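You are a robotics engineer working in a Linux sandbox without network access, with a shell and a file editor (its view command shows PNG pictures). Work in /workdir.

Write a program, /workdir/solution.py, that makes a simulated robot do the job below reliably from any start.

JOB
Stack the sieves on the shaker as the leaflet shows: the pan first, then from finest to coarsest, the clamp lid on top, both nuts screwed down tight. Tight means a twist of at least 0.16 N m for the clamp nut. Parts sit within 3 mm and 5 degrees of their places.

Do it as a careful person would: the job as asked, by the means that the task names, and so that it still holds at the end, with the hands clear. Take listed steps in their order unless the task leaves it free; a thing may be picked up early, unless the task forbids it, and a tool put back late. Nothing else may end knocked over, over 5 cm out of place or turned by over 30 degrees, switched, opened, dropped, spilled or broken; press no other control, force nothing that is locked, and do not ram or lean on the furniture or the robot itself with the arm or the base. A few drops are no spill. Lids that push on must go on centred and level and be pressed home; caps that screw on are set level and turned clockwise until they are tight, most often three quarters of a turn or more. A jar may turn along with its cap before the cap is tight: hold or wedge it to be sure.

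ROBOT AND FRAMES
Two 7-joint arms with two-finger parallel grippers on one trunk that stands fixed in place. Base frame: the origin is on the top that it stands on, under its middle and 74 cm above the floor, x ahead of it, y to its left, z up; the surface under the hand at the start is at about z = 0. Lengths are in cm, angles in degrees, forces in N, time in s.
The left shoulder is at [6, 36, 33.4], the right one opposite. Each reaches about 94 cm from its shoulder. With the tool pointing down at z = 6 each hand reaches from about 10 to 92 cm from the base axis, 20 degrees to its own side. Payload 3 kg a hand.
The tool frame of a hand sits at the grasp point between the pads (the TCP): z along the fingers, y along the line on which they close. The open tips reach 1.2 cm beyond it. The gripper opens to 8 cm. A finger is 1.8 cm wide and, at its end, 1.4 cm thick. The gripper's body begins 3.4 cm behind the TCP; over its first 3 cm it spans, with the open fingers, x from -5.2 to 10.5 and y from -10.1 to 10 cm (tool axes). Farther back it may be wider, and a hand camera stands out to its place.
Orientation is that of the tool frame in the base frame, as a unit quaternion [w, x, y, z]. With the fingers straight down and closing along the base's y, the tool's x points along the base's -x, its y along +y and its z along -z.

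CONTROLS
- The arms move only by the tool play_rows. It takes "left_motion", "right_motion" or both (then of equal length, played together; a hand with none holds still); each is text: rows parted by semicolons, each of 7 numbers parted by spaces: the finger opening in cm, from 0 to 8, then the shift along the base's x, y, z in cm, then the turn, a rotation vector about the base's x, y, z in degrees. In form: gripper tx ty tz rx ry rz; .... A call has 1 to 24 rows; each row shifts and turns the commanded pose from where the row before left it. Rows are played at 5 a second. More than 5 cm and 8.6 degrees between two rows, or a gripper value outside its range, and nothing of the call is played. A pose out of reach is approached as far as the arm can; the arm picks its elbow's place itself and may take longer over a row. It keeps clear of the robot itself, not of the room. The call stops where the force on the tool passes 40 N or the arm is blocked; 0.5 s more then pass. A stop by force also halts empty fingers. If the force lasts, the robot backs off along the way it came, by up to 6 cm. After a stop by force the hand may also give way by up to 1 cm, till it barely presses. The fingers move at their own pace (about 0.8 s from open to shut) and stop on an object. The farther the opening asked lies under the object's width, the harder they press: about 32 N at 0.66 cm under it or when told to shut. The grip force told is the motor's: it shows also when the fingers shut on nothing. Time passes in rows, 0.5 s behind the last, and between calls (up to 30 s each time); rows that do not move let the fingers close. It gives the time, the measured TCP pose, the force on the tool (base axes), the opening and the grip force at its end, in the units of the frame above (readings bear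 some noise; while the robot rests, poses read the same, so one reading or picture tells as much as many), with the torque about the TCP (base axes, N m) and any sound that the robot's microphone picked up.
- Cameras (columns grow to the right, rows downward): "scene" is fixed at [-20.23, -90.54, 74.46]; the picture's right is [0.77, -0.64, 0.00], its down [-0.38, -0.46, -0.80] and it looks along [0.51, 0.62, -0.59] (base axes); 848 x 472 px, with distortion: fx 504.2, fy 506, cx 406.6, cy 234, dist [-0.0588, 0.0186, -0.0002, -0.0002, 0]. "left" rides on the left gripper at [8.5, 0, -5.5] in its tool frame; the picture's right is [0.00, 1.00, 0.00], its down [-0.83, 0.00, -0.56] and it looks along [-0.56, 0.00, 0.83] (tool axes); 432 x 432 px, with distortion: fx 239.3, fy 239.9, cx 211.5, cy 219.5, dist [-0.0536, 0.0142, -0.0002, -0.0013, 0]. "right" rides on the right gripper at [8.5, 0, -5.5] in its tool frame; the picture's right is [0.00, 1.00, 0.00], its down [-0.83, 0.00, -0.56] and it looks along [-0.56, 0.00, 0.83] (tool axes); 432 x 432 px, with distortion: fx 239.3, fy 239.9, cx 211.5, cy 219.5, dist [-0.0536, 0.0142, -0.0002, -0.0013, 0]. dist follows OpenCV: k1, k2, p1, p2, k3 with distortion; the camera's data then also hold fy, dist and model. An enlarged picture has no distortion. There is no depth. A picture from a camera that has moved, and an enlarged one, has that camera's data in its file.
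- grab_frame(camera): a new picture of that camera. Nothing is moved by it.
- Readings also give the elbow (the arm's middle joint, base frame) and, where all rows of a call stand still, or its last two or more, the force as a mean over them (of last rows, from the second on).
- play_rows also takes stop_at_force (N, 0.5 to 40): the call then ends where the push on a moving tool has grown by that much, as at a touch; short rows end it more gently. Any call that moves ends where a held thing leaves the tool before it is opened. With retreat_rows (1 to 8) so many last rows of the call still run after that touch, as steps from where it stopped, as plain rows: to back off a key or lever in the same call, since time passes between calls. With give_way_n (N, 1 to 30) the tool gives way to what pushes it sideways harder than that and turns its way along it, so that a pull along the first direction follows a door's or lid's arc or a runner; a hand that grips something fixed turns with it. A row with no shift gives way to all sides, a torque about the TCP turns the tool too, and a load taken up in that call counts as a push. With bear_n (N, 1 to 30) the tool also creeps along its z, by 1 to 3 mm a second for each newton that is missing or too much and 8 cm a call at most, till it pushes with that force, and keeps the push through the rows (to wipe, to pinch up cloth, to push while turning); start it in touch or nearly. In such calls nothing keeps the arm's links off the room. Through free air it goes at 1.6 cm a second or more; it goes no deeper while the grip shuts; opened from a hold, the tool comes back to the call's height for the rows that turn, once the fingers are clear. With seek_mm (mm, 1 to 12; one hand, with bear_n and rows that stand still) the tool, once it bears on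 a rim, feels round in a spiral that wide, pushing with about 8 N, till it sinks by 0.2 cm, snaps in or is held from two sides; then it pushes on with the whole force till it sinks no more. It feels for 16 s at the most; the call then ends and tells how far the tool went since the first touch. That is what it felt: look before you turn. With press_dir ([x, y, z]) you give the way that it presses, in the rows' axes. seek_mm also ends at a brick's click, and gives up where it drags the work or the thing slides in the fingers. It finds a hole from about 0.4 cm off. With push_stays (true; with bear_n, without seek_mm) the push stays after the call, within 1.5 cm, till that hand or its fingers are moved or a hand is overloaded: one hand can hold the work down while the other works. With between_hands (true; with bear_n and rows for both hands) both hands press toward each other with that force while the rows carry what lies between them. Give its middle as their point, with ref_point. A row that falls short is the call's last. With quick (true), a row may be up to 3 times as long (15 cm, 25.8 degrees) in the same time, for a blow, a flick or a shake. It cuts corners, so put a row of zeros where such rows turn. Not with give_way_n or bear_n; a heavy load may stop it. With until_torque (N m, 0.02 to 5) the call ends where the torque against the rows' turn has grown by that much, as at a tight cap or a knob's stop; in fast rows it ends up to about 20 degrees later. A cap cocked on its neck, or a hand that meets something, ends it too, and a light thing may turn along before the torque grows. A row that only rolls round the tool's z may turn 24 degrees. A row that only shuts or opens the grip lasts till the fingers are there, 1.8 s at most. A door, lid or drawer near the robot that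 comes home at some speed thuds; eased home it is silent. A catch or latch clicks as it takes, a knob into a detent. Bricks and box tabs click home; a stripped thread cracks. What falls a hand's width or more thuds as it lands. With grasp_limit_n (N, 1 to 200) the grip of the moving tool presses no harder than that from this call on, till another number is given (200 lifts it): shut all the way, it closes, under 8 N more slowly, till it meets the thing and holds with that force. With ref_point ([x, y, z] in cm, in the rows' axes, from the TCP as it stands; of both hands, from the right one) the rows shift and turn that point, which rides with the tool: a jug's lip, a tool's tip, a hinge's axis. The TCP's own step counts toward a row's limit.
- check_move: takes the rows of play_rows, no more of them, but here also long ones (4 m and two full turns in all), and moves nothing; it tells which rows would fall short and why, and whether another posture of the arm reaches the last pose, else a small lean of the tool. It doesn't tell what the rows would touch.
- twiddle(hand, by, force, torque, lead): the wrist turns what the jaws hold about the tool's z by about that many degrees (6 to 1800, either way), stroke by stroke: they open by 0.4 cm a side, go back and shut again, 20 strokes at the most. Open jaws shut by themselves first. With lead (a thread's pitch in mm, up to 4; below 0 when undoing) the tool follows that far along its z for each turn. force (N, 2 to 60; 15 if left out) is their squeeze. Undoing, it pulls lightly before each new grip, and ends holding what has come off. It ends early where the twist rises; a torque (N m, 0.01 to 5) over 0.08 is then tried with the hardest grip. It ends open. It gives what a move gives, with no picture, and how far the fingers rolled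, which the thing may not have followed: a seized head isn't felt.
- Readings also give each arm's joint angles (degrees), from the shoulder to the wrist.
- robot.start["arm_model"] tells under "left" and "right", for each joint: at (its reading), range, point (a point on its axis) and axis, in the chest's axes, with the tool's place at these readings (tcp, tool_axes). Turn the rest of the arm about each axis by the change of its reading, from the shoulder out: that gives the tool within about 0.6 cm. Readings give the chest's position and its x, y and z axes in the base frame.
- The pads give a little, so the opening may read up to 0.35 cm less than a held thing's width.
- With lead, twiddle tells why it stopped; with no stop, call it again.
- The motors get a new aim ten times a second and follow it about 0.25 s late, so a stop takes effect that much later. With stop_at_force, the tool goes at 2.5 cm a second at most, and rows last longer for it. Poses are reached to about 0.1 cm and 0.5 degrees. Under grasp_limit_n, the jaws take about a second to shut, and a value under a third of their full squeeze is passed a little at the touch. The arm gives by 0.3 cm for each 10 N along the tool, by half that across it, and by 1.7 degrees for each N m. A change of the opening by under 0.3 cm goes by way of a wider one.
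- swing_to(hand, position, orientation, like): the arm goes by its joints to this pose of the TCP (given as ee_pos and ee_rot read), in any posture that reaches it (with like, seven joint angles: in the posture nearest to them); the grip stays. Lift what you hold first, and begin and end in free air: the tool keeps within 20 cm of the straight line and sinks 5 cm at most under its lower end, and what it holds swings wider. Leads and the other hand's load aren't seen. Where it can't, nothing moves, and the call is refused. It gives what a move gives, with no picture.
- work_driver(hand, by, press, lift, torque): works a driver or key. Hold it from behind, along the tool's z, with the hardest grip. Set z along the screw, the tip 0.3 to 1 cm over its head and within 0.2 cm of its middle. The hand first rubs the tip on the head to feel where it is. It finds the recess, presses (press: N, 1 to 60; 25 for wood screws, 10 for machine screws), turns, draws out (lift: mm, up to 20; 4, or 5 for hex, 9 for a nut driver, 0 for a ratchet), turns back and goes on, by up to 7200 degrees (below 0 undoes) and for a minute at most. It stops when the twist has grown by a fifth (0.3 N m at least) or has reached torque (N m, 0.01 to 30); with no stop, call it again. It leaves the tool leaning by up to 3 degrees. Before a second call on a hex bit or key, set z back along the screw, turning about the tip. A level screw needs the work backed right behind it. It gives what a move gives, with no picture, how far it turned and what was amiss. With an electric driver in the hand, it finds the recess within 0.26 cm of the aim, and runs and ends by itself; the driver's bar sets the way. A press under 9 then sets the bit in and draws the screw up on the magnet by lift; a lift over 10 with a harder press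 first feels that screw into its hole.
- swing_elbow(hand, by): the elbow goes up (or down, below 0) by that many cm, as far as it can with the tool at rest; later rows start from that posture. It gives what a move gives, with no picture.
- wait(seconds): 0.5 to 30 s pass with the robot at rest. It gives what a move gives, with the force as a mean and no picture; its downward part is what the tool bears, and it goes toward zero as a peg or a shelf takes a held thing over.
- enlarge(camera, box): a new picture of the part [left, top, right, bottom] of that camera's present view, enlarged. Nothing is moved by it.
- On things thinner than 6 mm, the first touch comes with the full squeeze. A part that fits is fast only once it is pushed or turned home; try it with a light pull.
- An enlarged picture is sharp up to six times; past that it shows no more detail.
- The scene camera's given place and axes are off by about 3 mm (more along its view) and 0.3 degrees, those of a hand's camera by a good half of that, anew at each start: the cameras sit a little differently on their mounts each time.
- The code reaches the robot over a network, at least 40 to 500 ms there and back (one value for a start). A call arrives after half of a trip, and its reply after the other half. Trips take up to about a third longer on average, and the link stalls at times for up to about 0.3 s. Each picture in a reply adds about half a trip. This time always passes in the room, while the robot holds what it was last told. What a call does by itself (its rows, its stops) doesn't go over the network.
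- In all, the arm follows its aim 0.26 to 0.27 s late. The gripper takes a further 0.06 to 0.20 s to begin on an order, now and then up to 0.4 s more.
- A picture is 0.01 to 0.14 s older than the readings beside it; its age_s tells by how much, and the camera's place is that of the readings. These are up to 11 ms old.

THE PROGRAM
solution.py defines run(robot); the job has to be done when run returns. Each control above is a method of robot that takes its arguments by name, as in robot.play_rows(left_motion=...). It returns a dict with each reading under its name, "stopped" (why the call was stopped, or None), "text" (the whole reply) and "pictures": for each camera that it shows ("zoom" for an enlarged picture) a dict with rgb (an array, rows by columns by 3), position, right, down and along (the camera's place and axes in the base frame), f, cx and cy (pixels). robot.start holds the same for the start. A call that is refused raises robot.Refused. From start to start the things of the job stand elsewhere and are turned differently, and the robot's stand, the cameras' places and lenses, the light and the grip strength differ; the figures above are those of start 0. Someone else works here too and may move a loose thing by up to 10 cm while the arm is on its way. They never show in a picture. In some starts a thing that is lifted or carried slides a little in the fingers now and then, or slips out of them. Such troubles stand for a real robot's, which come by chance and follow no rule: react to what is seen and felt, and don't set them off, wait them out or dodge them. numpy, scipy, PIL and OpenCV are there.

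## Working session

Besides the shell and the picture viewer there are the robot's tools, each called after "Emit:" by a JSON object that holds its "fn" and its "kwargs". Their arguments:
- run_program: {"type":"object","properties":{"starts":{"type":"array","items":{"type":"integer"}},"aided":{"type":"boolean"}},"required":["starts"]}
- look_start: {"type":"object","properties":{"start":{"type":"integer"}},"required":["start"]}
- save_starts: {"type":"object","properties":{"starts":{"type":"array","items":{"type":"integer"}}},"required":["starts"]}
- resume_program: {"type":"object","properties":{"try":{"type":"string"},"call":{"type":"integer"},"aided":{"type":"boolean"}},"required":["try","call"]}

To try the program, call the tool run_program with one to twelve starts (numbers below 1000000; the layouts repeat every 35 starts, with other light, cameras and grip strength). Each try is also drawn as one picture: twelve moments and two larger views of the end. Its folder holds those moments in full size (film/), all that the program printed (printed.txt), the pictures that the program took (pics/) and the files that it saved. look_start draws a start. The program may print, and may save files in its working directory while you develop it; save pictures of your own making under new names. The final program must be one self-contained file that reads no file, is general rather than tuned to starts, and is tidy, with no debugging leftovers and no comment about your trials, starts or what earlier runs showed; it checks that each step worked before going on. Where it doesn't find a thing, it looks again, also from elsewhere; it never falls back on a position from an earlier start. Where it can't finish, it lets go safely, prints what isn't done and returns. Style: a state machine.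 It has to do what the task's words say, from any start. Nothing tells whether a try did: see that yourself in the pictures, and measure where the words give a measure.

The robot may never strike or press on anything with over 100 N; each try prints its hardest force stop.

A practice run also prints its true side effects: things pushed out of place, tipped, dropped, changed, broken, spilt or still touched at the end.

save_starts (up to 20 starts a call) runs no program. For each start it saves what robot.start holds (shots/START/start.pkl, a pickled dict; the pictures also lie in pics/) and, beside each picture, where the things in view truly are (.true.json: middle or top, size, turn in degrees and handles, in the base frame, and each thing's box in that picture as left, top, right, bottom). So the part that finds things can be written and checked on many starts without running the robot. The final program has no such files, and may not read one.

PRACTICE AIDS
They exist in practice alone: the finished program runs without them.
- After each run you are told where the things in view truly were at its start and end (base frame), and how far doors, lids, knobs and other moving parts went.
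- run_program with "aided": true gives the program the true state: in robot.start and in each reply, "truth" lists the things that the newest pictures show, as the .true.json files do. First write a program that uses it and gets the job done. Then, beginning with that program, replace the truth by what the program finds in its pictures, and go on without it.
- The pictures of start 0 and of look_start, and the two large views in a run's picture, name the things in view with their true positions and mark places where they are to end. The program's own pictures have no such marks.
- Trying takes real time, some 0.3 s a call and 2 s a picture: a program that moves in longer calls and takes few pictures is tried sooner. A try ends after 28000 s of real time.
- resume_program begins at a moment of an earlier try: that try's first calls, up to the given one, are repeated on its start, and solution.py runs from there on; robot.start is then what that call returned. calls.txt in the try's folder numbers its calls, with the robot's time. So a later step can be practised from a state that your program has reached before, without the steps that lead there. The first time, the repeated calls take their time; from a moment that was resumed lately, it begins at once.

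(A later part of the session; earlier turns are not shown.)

```bash
cd /workdir; cat > plotlay.py <<'E'
import json,numpy as np,cv2
img=np.full((1000,1500,3),255,np.uint8)
col={'sieve pan':(128,128,128),'finest sieve':(0,160,0),'fine sieve':(255,0,0),'coarse sieve':(0,200,200),'coarsest sieve':(0,0,255),'clamp lid':(255,0,255),'clamp nut':(0,0,0),'leaflet':(0,128,255)}
def P(x,y): return (int(750-y*10),int(900-x*10))
for s in range(35):
    t=json.load(open(f'shots/{s}/pics/000_scene.true.json'))['things']
    for x in t:
        c=x['centre']
        cv2.circle(img,P(c[0],c[1]),5,col[x['name']],-1)
        cv2.putText(img,str(s),P(c[0],c[1]-.7),0,.4,col[x['name']])
for y in (36,-36): cv2.circle(img,P(6,y),90,(0,0,0),1)
for x in range(0,90,10): cv2.line(img,P(x,-75),P(x,75),(220,220,220)); cv2.putText(img,str(x),P(x,74),0,.5,(0,0,0))
for y in range(-70,71,10): cv2.line(img,P(-10,y),P(90,y),(220,220,220)); cv2.putText(img,str(y),P(-8,y),0,.5,(0,0,0))
cv2.imwrite('lay.png',img)
ims=[cv2.imread(f'shots/{s}/pics/000_scene.png') for s in range(35)]
for k in range(0,35,6):
    g=ims[k:k+6]
    while len(g)<6: g.append(g[0]*0)
    cv2.imwrite(f'sheet{k//6}.png',np.vstack([np.hstack(g[i:i+2]) for i in (0,2,4)]))
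E
python3 plotlay.py; grep -E 'leaflet|^[0-9]' tab.txt | cut -c1-60 | paste - - | head -40
```

```text
0 L [48.28, -5.03, 40.78] R [46.25, -51.82, 43.96] cam [-20.	     leaflet [63.5, -23.4, 13.3] [42.0, 19.3, 26.5] -94.0  
1 L [53.25, 9.62, 42.36] R [45.57, -30.02, 39.57] cam [ -5.8	     leaflet [67.1, 14.3, 13.3] [42.0, 19.3, 26.5] -91.0  
2 L [52.18, -2.58, 38.73] R [69.43, -36.01, 38.7] cam [ 4.45	     leaflet [66.9, 5.0, 13.3] [42.0, 19.3, 26.5] -90.0  
3 L [64.79, 19.57, 35.39] R [46.95, -28.93, 44.84] cam [  3.	     leaflet [66.7, 15.0, 13.3] [42.0, 19.3, 26.5] -90.0  
4 L [60.27, 12.77, 40.75] R [42.06, -34.86, 40.95] cam [ -2.	     leaflet [66.0, 15.2, 13.3] [42.0, 19.3, 26.5] -93.0  
5 L [48.16, 5.93, 39.53] R [47.51, -28.73, 42.71] cam [-27.0	     leaflet [66.3, 10.1, 13.3] [42.0, 19.3, 26.5] -90.0  
6 L [60.14, 1.89, 43.83] R [52.42, -44.26, 37.34] cam [-13.2	     leaflet [52.6, 9.7, 13.3] [42.0, 19.3, 26.5] -84.0  
7 L [47.89, -7.72, 45.03] R [40.8, -56.14, 36.44] cam [ -4.1	     leaflet [67.1, 1.9, 13.3] [42.0, 19.3, 26.5] -90.0  
8 L [47.59, -9.39, 41.7] R [33.76, -46.48, 41.89] cam [-29.7	     leaflet [65.6, -18.2, 13.3] [42.0, 19.3, 26.5] -86.0  
9 L [63.77, 12.12, 40.02] R [42.08, -33.73, 44.06] cam [  8.	     leaflet [67.0, 14.2, 13.3] [42.0, 19.3, 26.5] -89.0  
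10 L [62.94, 14.1, 39.22] R [55.41, -38.18, 45.74] cam [-14.	     leaflet [66.8, 21.3, 13.3] [42.0, 19.3, 26.5] -91.0  
11 L [48.39, 3.46, 43.26] R [41.86, -54.13, 35.78] cam [ -2.	     leaflet [60.0, 15.3, 13.3] [42.0, 19.3, 26.5] -87.0  
12 L [40.72, -5.18, 45.13] R [69.44, -36.03, 38.94] cam [ 2.	13 L [52.32, 10.12, 37.76] R [45.71, -37.13, 40.1] cam [ 8.6
     leaflet [62.5, 12.7, 13.3] [42.0, 19.3, 26.5] -99.0  	14 L [67.26, 17.73, 35.9] R [52.46, -31.29, 44.0] cam [-72.0
     leaflet [66.9, 15.0, 13.3] [42.0, 19.3, 26.5] -90.0  	15 L [47.68, 8.99, 45.78] R [44.83, -30.6, 45.57] cam [-12.5
     leaflet [67.3, 12.0, 13.3] [42.0, 19.3, 26.5] -89.0  	16 L [48.39, 3.46, 44.05] R [56.14, -35.76, 43.17] cam [ -6.
     leaflet [66.6, 15.9, 13.3] [42.0, 19.3, 26.5] -90.0  	17 L [59.13, -4.57, 37.79] R [50.75, -45.37, 37.96] cam [13.
     leaflet [67.1, 2.7, 13.3] [42.0, 19.3, 26.5] -92.0  	18 L [55.4, 14.8, 44.16] R [60.51, -31.37, 39.91] cam [  0.3
     leaflet [61.1, 19.4, 13.3] [42.0, 19.3, 26.5] -89.0  	19 L [63.58, 19.27, 35.44] R [47.28, -34.87, 45.89] cam [ -9
     leaflet [66.9, 15.0, 13.3] [42.0, 19.3, 26.5] -90.0  	20 L [48.21, 5.3, 40.16] R [45.38, -33.02, 41.4] cam [ -7.4 
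     leaflet [66.9, 5.0, 13.3] [42.0, 19.3, 26.5] -90.0  	21 L [53.98, 15.19, 36.52] R [50.79, -35.54, 42.43] cam [-11
     leaflet [67.5, 15.1, 13.3] [42.0, 19.3, 26.5] -90.0  	22 L [48.47, -1.99, 44.33] R [31.42, -44.4, 39.88] cam [-24.
     leaflet [62.8, 8.2, 13.3] [42.0, 19.3, 26.5] -91.0  	23 L [59.86, 23.06, 37.91] R [63.12, -20.5, 37.63] cam [  1.
     leaflet [62.5, 20.8, 13.3] [42.0, 19.3, 26.5] -90.0  	24 L [55.56, -6.81, 35.14] R [29.59, -42.83, 41.62] cam [ 3.
     leaflet [66.3, 4.3, 13.3] [42.0, 19.3, 26.5] -91.0  	25 L [59.47, -3.51, 35.93] R [42.71, -47.96, 36.8] cam [ -1.
     leaflet [60.0, 2.3, 13.3] [42.0, 19.3, 26.5] -92.0  	26 L [52.19, -10.48, 37.23] R [42.48, -51.6, 40.43] cam [ -9
     leaflet [67.2, 6.1, 13.3] [42.0, 19.3, 26.5] -90.0  	27 L [40.66, -5.69, 45.12] R [30.32, -46.83, 42.63] cam [-14
28 L [51.93, -0.24, 45.22] R [32.58, -50.1, 40.74] cam [ -1.	     leaflet [59.4, 5.0, 13.3] [42.0, 19.3, 26.5] -91.0  
29 L [58.14, 24.18, 39.57] R [46.49, -21.81, 38.61] cam [  5	     leaflet [66.4, 13.5, 13.3] [42.0, 19.3, 26.5] -88.0  
30 L [48.53, 0.51, 38.48] R [44.82, -39.89, 42.9] cam [ -3.4	     leaflet [66.9, 5.0, 13.3] [42.0, 19.3, 26.5] -90.0  
31 L [59.24, 18.02, 37.21] R [49.27, -26.32, 41.35] cam [ -5	     leaflet [56.0, 10.7, 13.3] [42.0, 19.3, 26.5] -85.0  
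32 L [55.04, 20.04, 37.54] R [49.39, -21.64, 45.61] cam [ -5	     leaflet [62.9, 12.8, 13.3] [42.0, 19.3, 26.5] -87.0  
33 L [64.31, 17.99, 45.57] R [49.0, -34.66, 45.24] cam [  3.	     leaflet [67.4, 18.3, 13.3] [42.0, 19.3, 26.5] -90.0  
34 L [40.81, -4.56, 45.83] R [40.12, -49.66, 39.44] cam [  5	
```

View /workdir/lay.png

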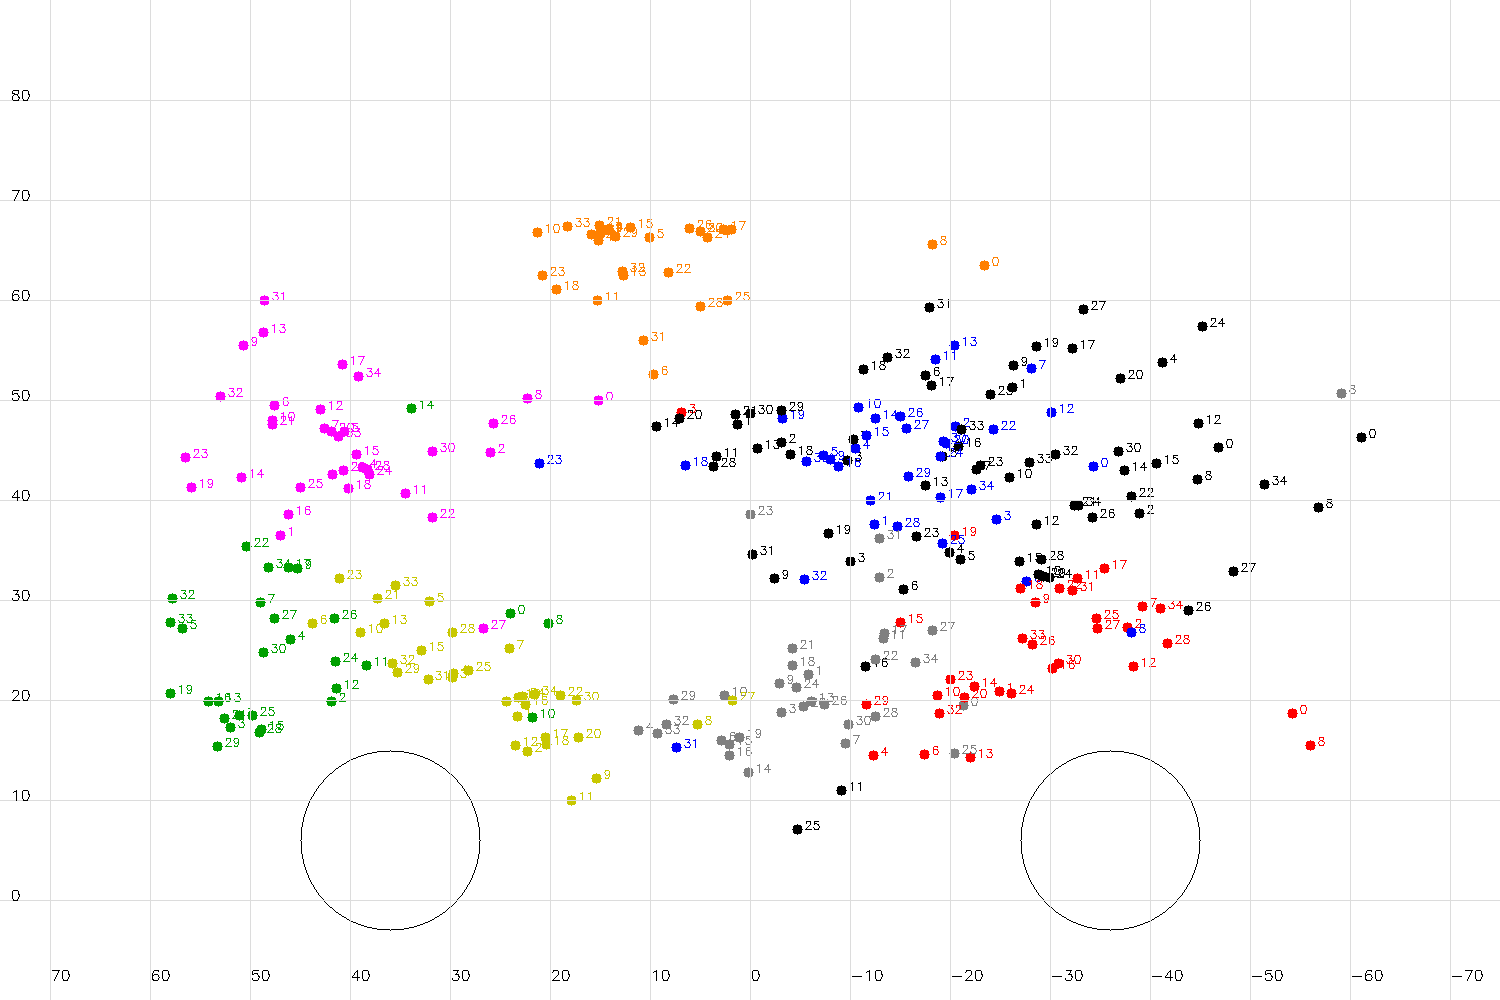

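View /workdir/sheet0.png

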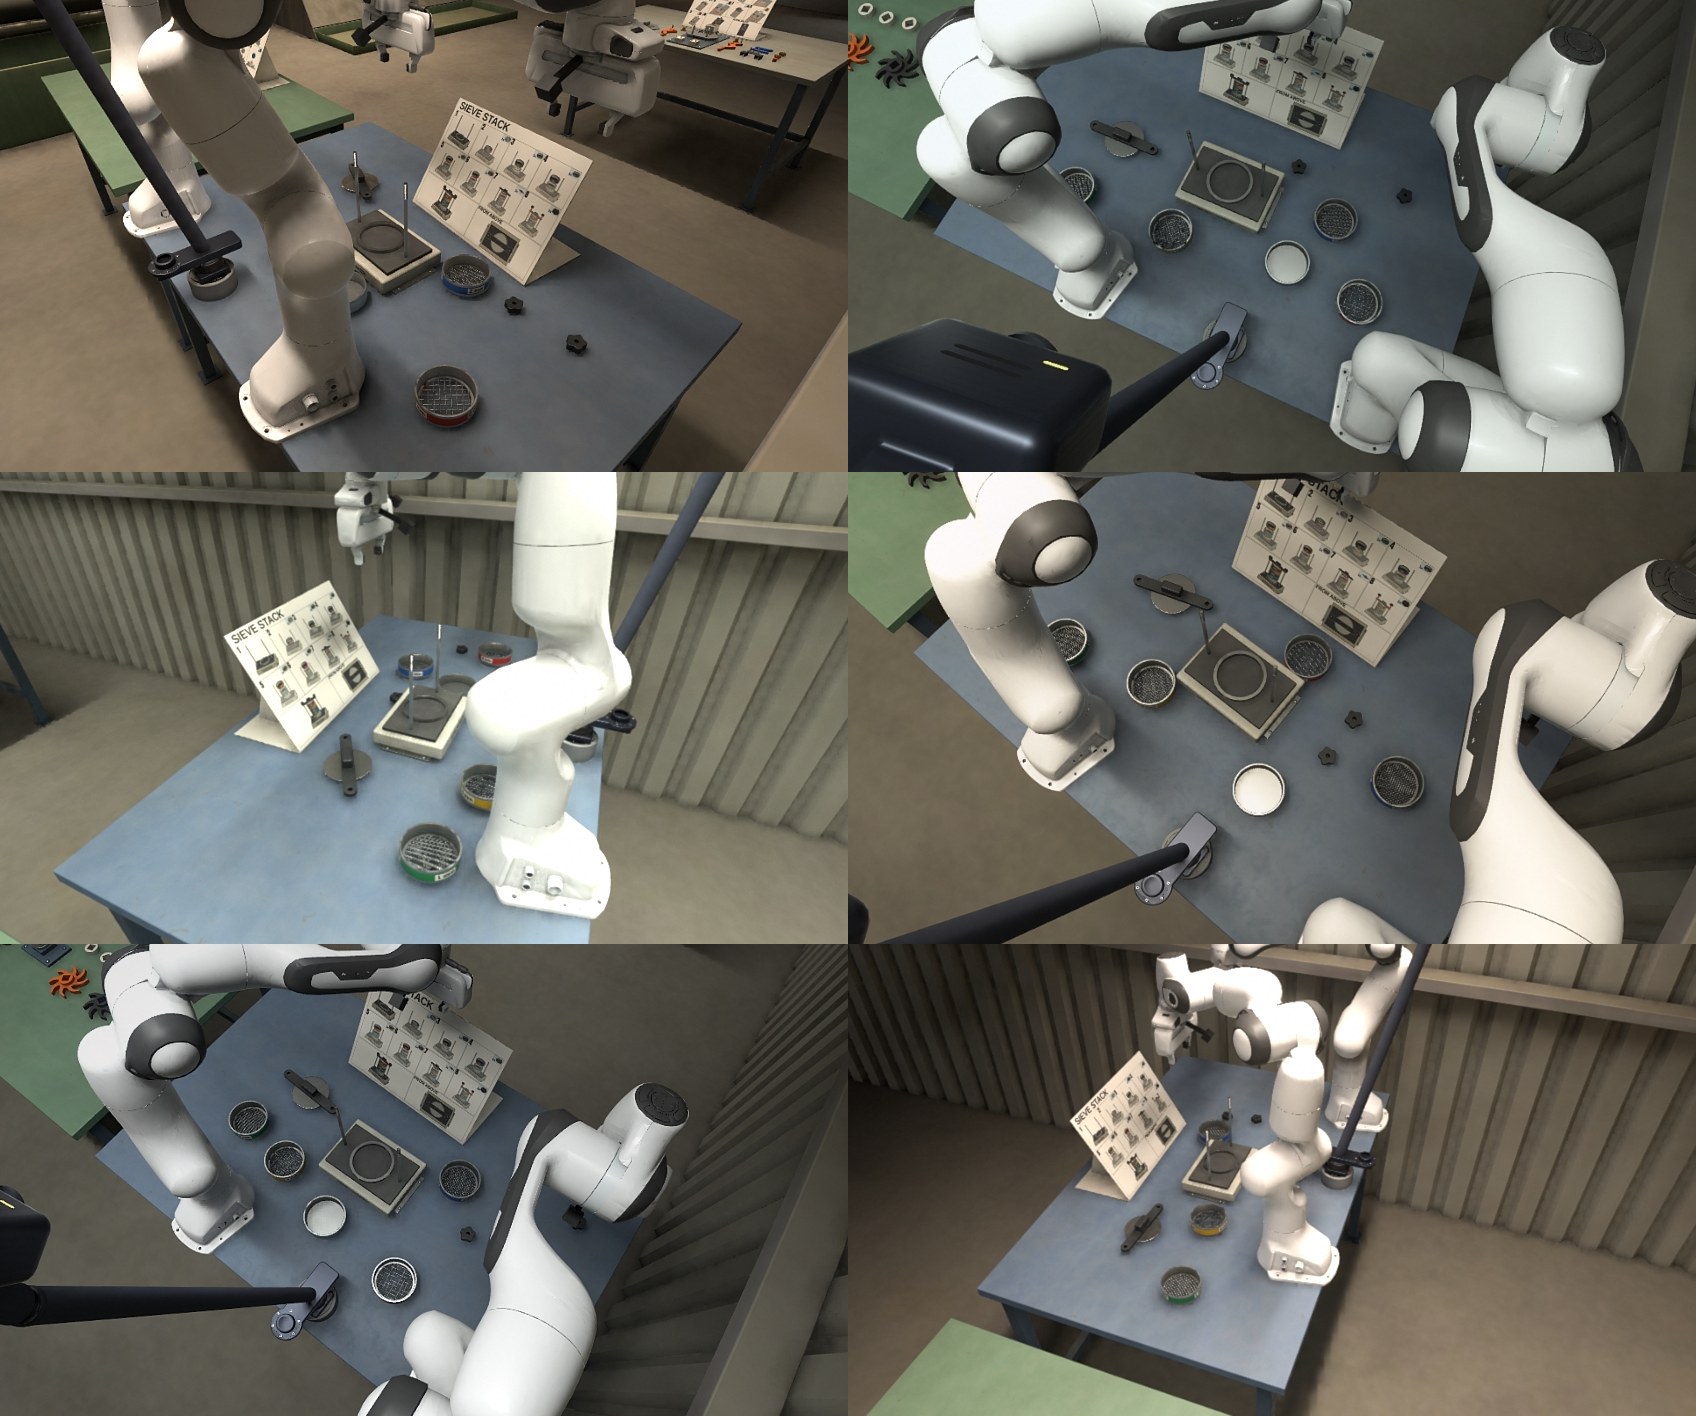

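```bash
cd /workdir; cat > solution.py <<'E'
import numpy as np
def run(robot):
    print(robot.start.keys())
    r=robot.enlarge(camera='scene',box=[410,90,600,290])
    print(r['text'])
    r=robot.enlarge(camera='scene',box=[330,140,450,300])
    r=robot.enlarge(camera='scene',box=[410,360,490,430])
    r=robot.enlarge(camera='scene',box=[440,250,600,360])
    print({k:(v.shape if hasattr(v,'shape') and v.ndim>1 else v) for k,v in r['pictures']['zoom'].items()})
    r=robot.enlarge(camera='left',box=[0,130,240,330])
    print({k:(v.shape if hasattr(v,'shape') and v.ndim>1 else v) for k,v in r['pictures']['zoom'].items()})
    r=robot.enlarge(camera='left',box=[260,70,380,190])
    r=robot.enlarge(camera='right',box=[200,70,272,142])
    r=robot.enlarge(camera='right',box=[0,0,432,432])
    print({k:(v.shape if hasattr(v,'shape') and v.ndim>1 else v) for k,v in r['pictures']['zoom'].items()})
    r=robot.play_rows(left_motion='8 0 0 1 0 0 0')
    print(r['text'], r.keys(), r['pictures'].keys())
    r=robot.grab_frame(camera='left')
    print(r['text'], r.keys(), r['pictures'].keys())
    r=robot.check_move(left_motion='8 -30 0 0 0 0 0;8 0 -40 0 0 0 0;8 0 -40 0 0 0 0')
    print(r)
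    print([m for m in dir(robot) if not m.startswith('_')])
E
```

```text
(no output)
```

Emit:
{"fn": "run_program", "kwargs": {"starts": [0], "aided": true}}

```text
start 0: the program ran to its end; ended at 2 s after 11 calls; force stops 0; side effects: none; picture: runs/004_start0/film.png
truly, at the start (base frame, cm): sieve pan middle [19.5, -21.3, 1.9], turned -130.0 degrees; finest sieve middle [28.7, 24.0, 1.9], turned 113.0 degrees; fine sieve middle [43.4, -34.3, 1.9], turned 100.0 degrees; coarsest sieve middle [18.7, -54.2, 1.9], turned 140.0 degrees; clamp lid middle [50.0, 15.2, 2.1], turned 68.0 degrees; clamp nut middle [46.3, -61.1, 1.0], turned 87.0 degrees; clamp nut middle [45.3, -46.8, 1.0], turned -25.0 degrees; leaflet middle [63.5, -23.4, 13.3], turned -94.0 degrees
truly, at the end (base frame, cm): sieve pan middle [19.5, -21.3, 1.9], turned -130.0 degrees; finest sieve middle [28.7, 24.0, 1.9], turned 113.0 degrees; fine sieve middle [43.4, -34.3, 1.9], turned 100.0 degrees; coarsest sieve middle [18.7, -54.2, 1.9], turned 140.0 degrees; clamp lid middle [50.0, 15.2, 2.1], turned 68.0 degrees; clamp nut middle [46.3, -61.1, 1.0], turned 87.0 degrees; clamp nut middle [45.3, -46.8, 1.0], turned -25.0 degrees; leaflet middle [63.5, -23.4, 13.3], turned -94.0 degrees
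angles: [39.2, 5.0, 5.1, 99.7, -0.5, 75.3, 44.4]
left_elbow: [14.24, 28.24, 64.27]
right_ee_pos: [46.25, -51.82, 43.96]
right_ee_rot: [0.0, 0.0, 1.0, 0.0]
right_force: [0.8, 0.2, -0.8]
right_torque: [0.0, -0.02, 0.0]
right_grip_width: 8.0
right_grip_force: 0.1
right_joint angles: [-18.9, -23.1, -2.2, 126.8, -0.9, 76.4, -20.6]
right_elbow: [1.27, -34.74, 65.81]
left joints allow a turn about the tool's z of: [250.0, -70.0]
chest position: [-0.02, 0.0, 33.4]
chest axes: [[1.0, 0.0, 0.0], [0.0, 1.0, 0.0], [0.0, 0.0, 1.0]] dict_keys(['stopped', 'text', 'clock', 'left_ee_pos', 'left_ee_rot', 'left_force', 'left_torque', 'left_grip_width', 'left_grip_force', 'left_joint angles', 'left_elbow', 'right_ee_pos', 'right_ee_rot', 'right_force', 'right_torque', 'right_grip_width', 'right_grip_force', 'right_joint angles', 'right_elbow', "left joints allow a turn about the tool's z of", 'chest position', 'chest axes', 'truth', 'pictures']) dict_keys([])
taken dict_keys(['stopped', 'text', 'taken', 'truth', 'pictures']) dict_keys(['left'])
{'stopped': None, 'text': 'left hand would fall short: row 2, 3 (row 2: the arm would meet the other arm; short by 14.9 cm and 0.0 degrees; no clear posture reaches the last pose from here)', 'left hand would fall short': 'row 2, 3 (row 2: the arm would meet the other arm; short by 14.9 cm and 0.0 degrees; no clear posture reaches the last pose from here)', 'truth': [{'name': 'sieve pan', 'centre': [19.5, -21.3, 1.9], 'size': [10.6, 10.6, 3.8], 'yaw': -130.0, 'tilt': 0, 'foot_top_z': [0.0, 3.8]}, {'name': 'finest sieve', 'centre': [28.7, 24.0, 1.9], 'size': [10.6, 10.6, 3.8], 'yaw': 113.0, 'tilt': 0, 'foot_top_z': [0.0, 3.8]}, {'name': 'fine sieve', 'centre': [43.4, -34.3, 1.9], 'size': [10.6, 10.6, 3.8], 'yaw': 100.0, 'tilt': 0, 'foot_top_z': [0.0,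 3.8]}, {'name': 'coarsest sieve', 'centre': [18.7, -54.2, 1.9], 'size': [10.6, 10.6, 3.8], 'yaw': 140.0, 'tilt': 0, 'foot_top_z': [0.0, 3.8]}, {'name': 'clamp lid', 'centre': [50.0, 15.2, 2.1], 'size': [20.4, 10.6, 4.2], 'yaw': 68.0, 'tilt': 0, 'foot_top_z': [0.0, 4.2]}, {'name': 'clamp nut', 'centre': [46.3, -61.1, 1.0], 'size': [3.6, 3.8, 2.0], 'yaw': 87.0, 'tilt': 0, 'foot_top_z': [0.0, 2.0]}, {'name': 'clamp nut', 'centre': [45.3, -46.8, 1.0], 'size': [3.6, 3.8, 2.0], 'yaw': -25.0, 'tilt': 0, 'foot_top_z': [0.0, 2.0]}, {'name': 'leaflet', 'centre': [63.5, -23.4, 13.3], 'size': [42.0, 19.3, 26.5], 'yaw': -94.0, 'tilt': 0, 'foot_top_z': [0.0, 26.5]}], 'pictures': {}}
['Refused', 'start']
```

```bash
cd /workdir; ls -R runs/004_start0; head -c 3500 runs/004_start0/printed.txt; cat runs/004_start0/calls.txt
```

```text
runs/004_start0:
calls.txt
film
film.png
pics
printed.txt
solution.py

runs/004_start0/film:
00_0s.png
01_0s.png
02_0s.png
03_0s.png
04_0s.png
05_0s.png
06_2s.png
07_2s.png
08_2s.png
09_2s.png
10_2s.png
11_2s.png

runs/004_start0/pics:
000_left.json
000_left.png
000_right.json
000_right.png
000_scene.json
000_scene.png
001_zoom.json
001_zoom.png
002_zoom.json
002_zoom.png
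003_zoom.json
003_zoom.png
004_zoom.json
004_zoom.png
005_zoom.json
005_zoom.png
006_zoom.json
006_zoom.png
007_zoom.json
007_zoom.png
008_zoom.json
008_zoom.png
010_left.json
010_left.png
dict_keys(['stopped', 'text', 'clock', 'left_ee_pos', 'left_ee_rot', 'left_force', 'left_torque', 'left_grip_width', 'left_grip_force', 'left_joint angles', 'left_elbow', 'right_ee_pos', 'right_ee_rot', 'right_force', 'right_torque', 'right_grip_width', 'right_grip_force', 'right_joint angles', 'right_elbow', 'chest position', 'chest axes', 'truth', 'pictures', 'arm_model'])
2.36 times; it has an f, cx and cy of its own
{'position': array([-20.23, -90.54,  74.46]), 'right': array([ 0.7714, -0.6363,  0.    ]), 'down': array([-0.3786, -0.4589, -0.8038]), 'along': array([ 0.5115,  0.6201, -0.5949]), 'f': 2155.9, 'cx': -66.2, 'cy': -68.2, 'age_s': 0.13, 'rgb': (475, 848, 3)}
{'position': array([39.73, -4.95, 46.33]), 'right': array([0.001, 1.   , 0.   ]), 'down': array([ 0.8263, -0.0009,  0.5633]), 'along': array([ 5.633e-01, -5.000e-04, -8.263e-01]), 'f': 415.6, 'cx': 381.6, 'cy': 196.7, 'age_s': 0.115, 'rgb': (432, 432, 3)}
{'position': array([ 37.77, -51.88,  49.47]), 'right': array([9.e-04, 1.e+00, 7.e-04]), 'down': array([ 0.8266, -0.0012,  0.5627]), 'along': array([ 0.5627,  0.    , -0.8266]), 'f': 227.1, 'cx': 210.3, 'cy': 219.2, 'age_s': 0.118, 'rgb': (432, 432, 3)}
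clock: 1.5
left_ee_pos: [48.33, -5.1, 41.75]
left_ee_rot: [0.0, 0.0, 1.0, 0.0]
left_force: [-1.0, 1.0, -0.3]
left_torque: [0.04, -0.02, -0.01]
left_grip_width: 7.97
left_grip_force: 0.0
left_joint angles: [39.2, 5.0, 5.1, 99.7, -0.5, 75.3, 44.4]
left_elbow: [14.24, 28.24, 64.27]
right_ee_pos: [46.25, -51.82, 43.96]
right_ee_rot: [0.0, 0.0, 1.0, 0.0]
right_force: [0.8, 0.2, -0.8]
right_torque: [0.0, -0.02, 0.0]
right_grip_width: 8.0
right_grip_force: 0.1
right_joint angles: [-18.9, -23.1, -2.2, 126.8, -0.9, 76.4, -20.6]
right_elbow: [1.27, -34.74, 65.81]
left joints allow a turn about the tool's z of: [250.0, -70.0]
chest position: [-0.02, 0.0, 33.4]
chest axes: [[1.0, 0.0, 0.0], [0.0, 1.0, 0.0], [0.0, 0.0, 1.0]] dict_keys(['stopped', 'text', 'clock', 'left_ee_pos', 'left_ee_rot', 'left_force', 'left_torque', 'left_grip_width', 'left_grip_force', 'left_joint angles', 'left_elbow', 'right_ee_pos', 'right_ee_rot', 'right_force', 'right_torque', 'right_grip_width', 'right_grip_force', 'right_joint angles', 'right_elbow', "left joints allow a turn about the tool's z of", 'chest position', 'chest axes', 'truth', 'pictures']) dict_keys([])
taken dict_keys(['stopped', 'text', 'taken', 'truth', 'pictures']) dict_keys(['left'])
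{'stopped': None, 'text': 'left hand would fall short: row 2, 3 (row 2: the arm would meet the other arm; short by 14.9 cm and 0.0 degrees; no clear posture reaches the last pose from here)', 'left hand would fall short': 'row 2, 3 (row 2: the arm would meet the other arm; short by 14.9 cm and 0.0 degrees; no clear posture reaches the last pose from here)', 'truth': [{'name': 'sieve pan', 'centre': [19.5, -21.3, 1.9], 'size': [10.6, 10.6, 3.8], 'yaw': -130.0, 'tilt': 0, 'foot_top_z': [0.0, 3.8]}, {'name': 'finest sieve', 'centre': [28.7, 24.0, 1.9], 'size': [10.6, 10.6, 3.8], 'yaw': 113.0, 'tilt': 0, 'foot_top_z': [0.0, 3.8]}, {'name': 'fine sieve', 'centre': [43.4, -34.3, 1.9], 'size': [10.6, 10.6, 3.8], 'yaw': 100.0, 'tilt': 0, 'foot_top_z': [0.0, 3.8]}, {'name': 'coarsest sieve', 'centre': [18.7, -54.2, 1.9], 'size': [10.6, 10.6, 3.8], 'yaw': 140.0, 'tilt': 0, 'foot_top_z': [0.0, 3.8]}, {'name': 'clamp lid', 'centre': [50.0, 15.2, 2.1], 'size': [20.4, 10.6, 4.2], 'yaw': 68.0, 'tilt': 0, 'foot_top_z': [0.0, 4.2]}, {'name': 'clamp nut', 'centre': [46.3, -61 0.1 s enlarge
2 0.2 s enlarge
3 0.3 s enlarge
4 0.3 s enlarge
5 0.4 s enlarge
6 0.5 s enlarge
7 0.6 s enlarge
8 0.7 s enlarge
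9 1.5 s play_rows
10 1.6 s grab_frame
11 1.6 s check_move
```

```bash
cd /workdir; python3 -c "
import cv2,numpy as np
p='runs/004_start0/pics/'
a=[cv2.imread(p+f'00{i}_zoom.png') for i in range(1,9)]
print([x.shape for x in a])
a=[cv2.copyMakeBorder(x,0,475-x.shape[0],0,0,0) for x in a]
r1=np.hstack(a[0:2]);r2=np.hstack(a[2:4]);r3=np.hstack(a[4:8])[:,:1696]
cv2.imwrite('v.png',np.vstack([r1,r2,r3]))
"
```

```text
[(475, 848, 3), (475, 848, 3), (475, 848, 3), (475, 848, 3), (432, 432, 3), (432, 432, 3), (432, 432, 3), (432, 432, 3)]
```

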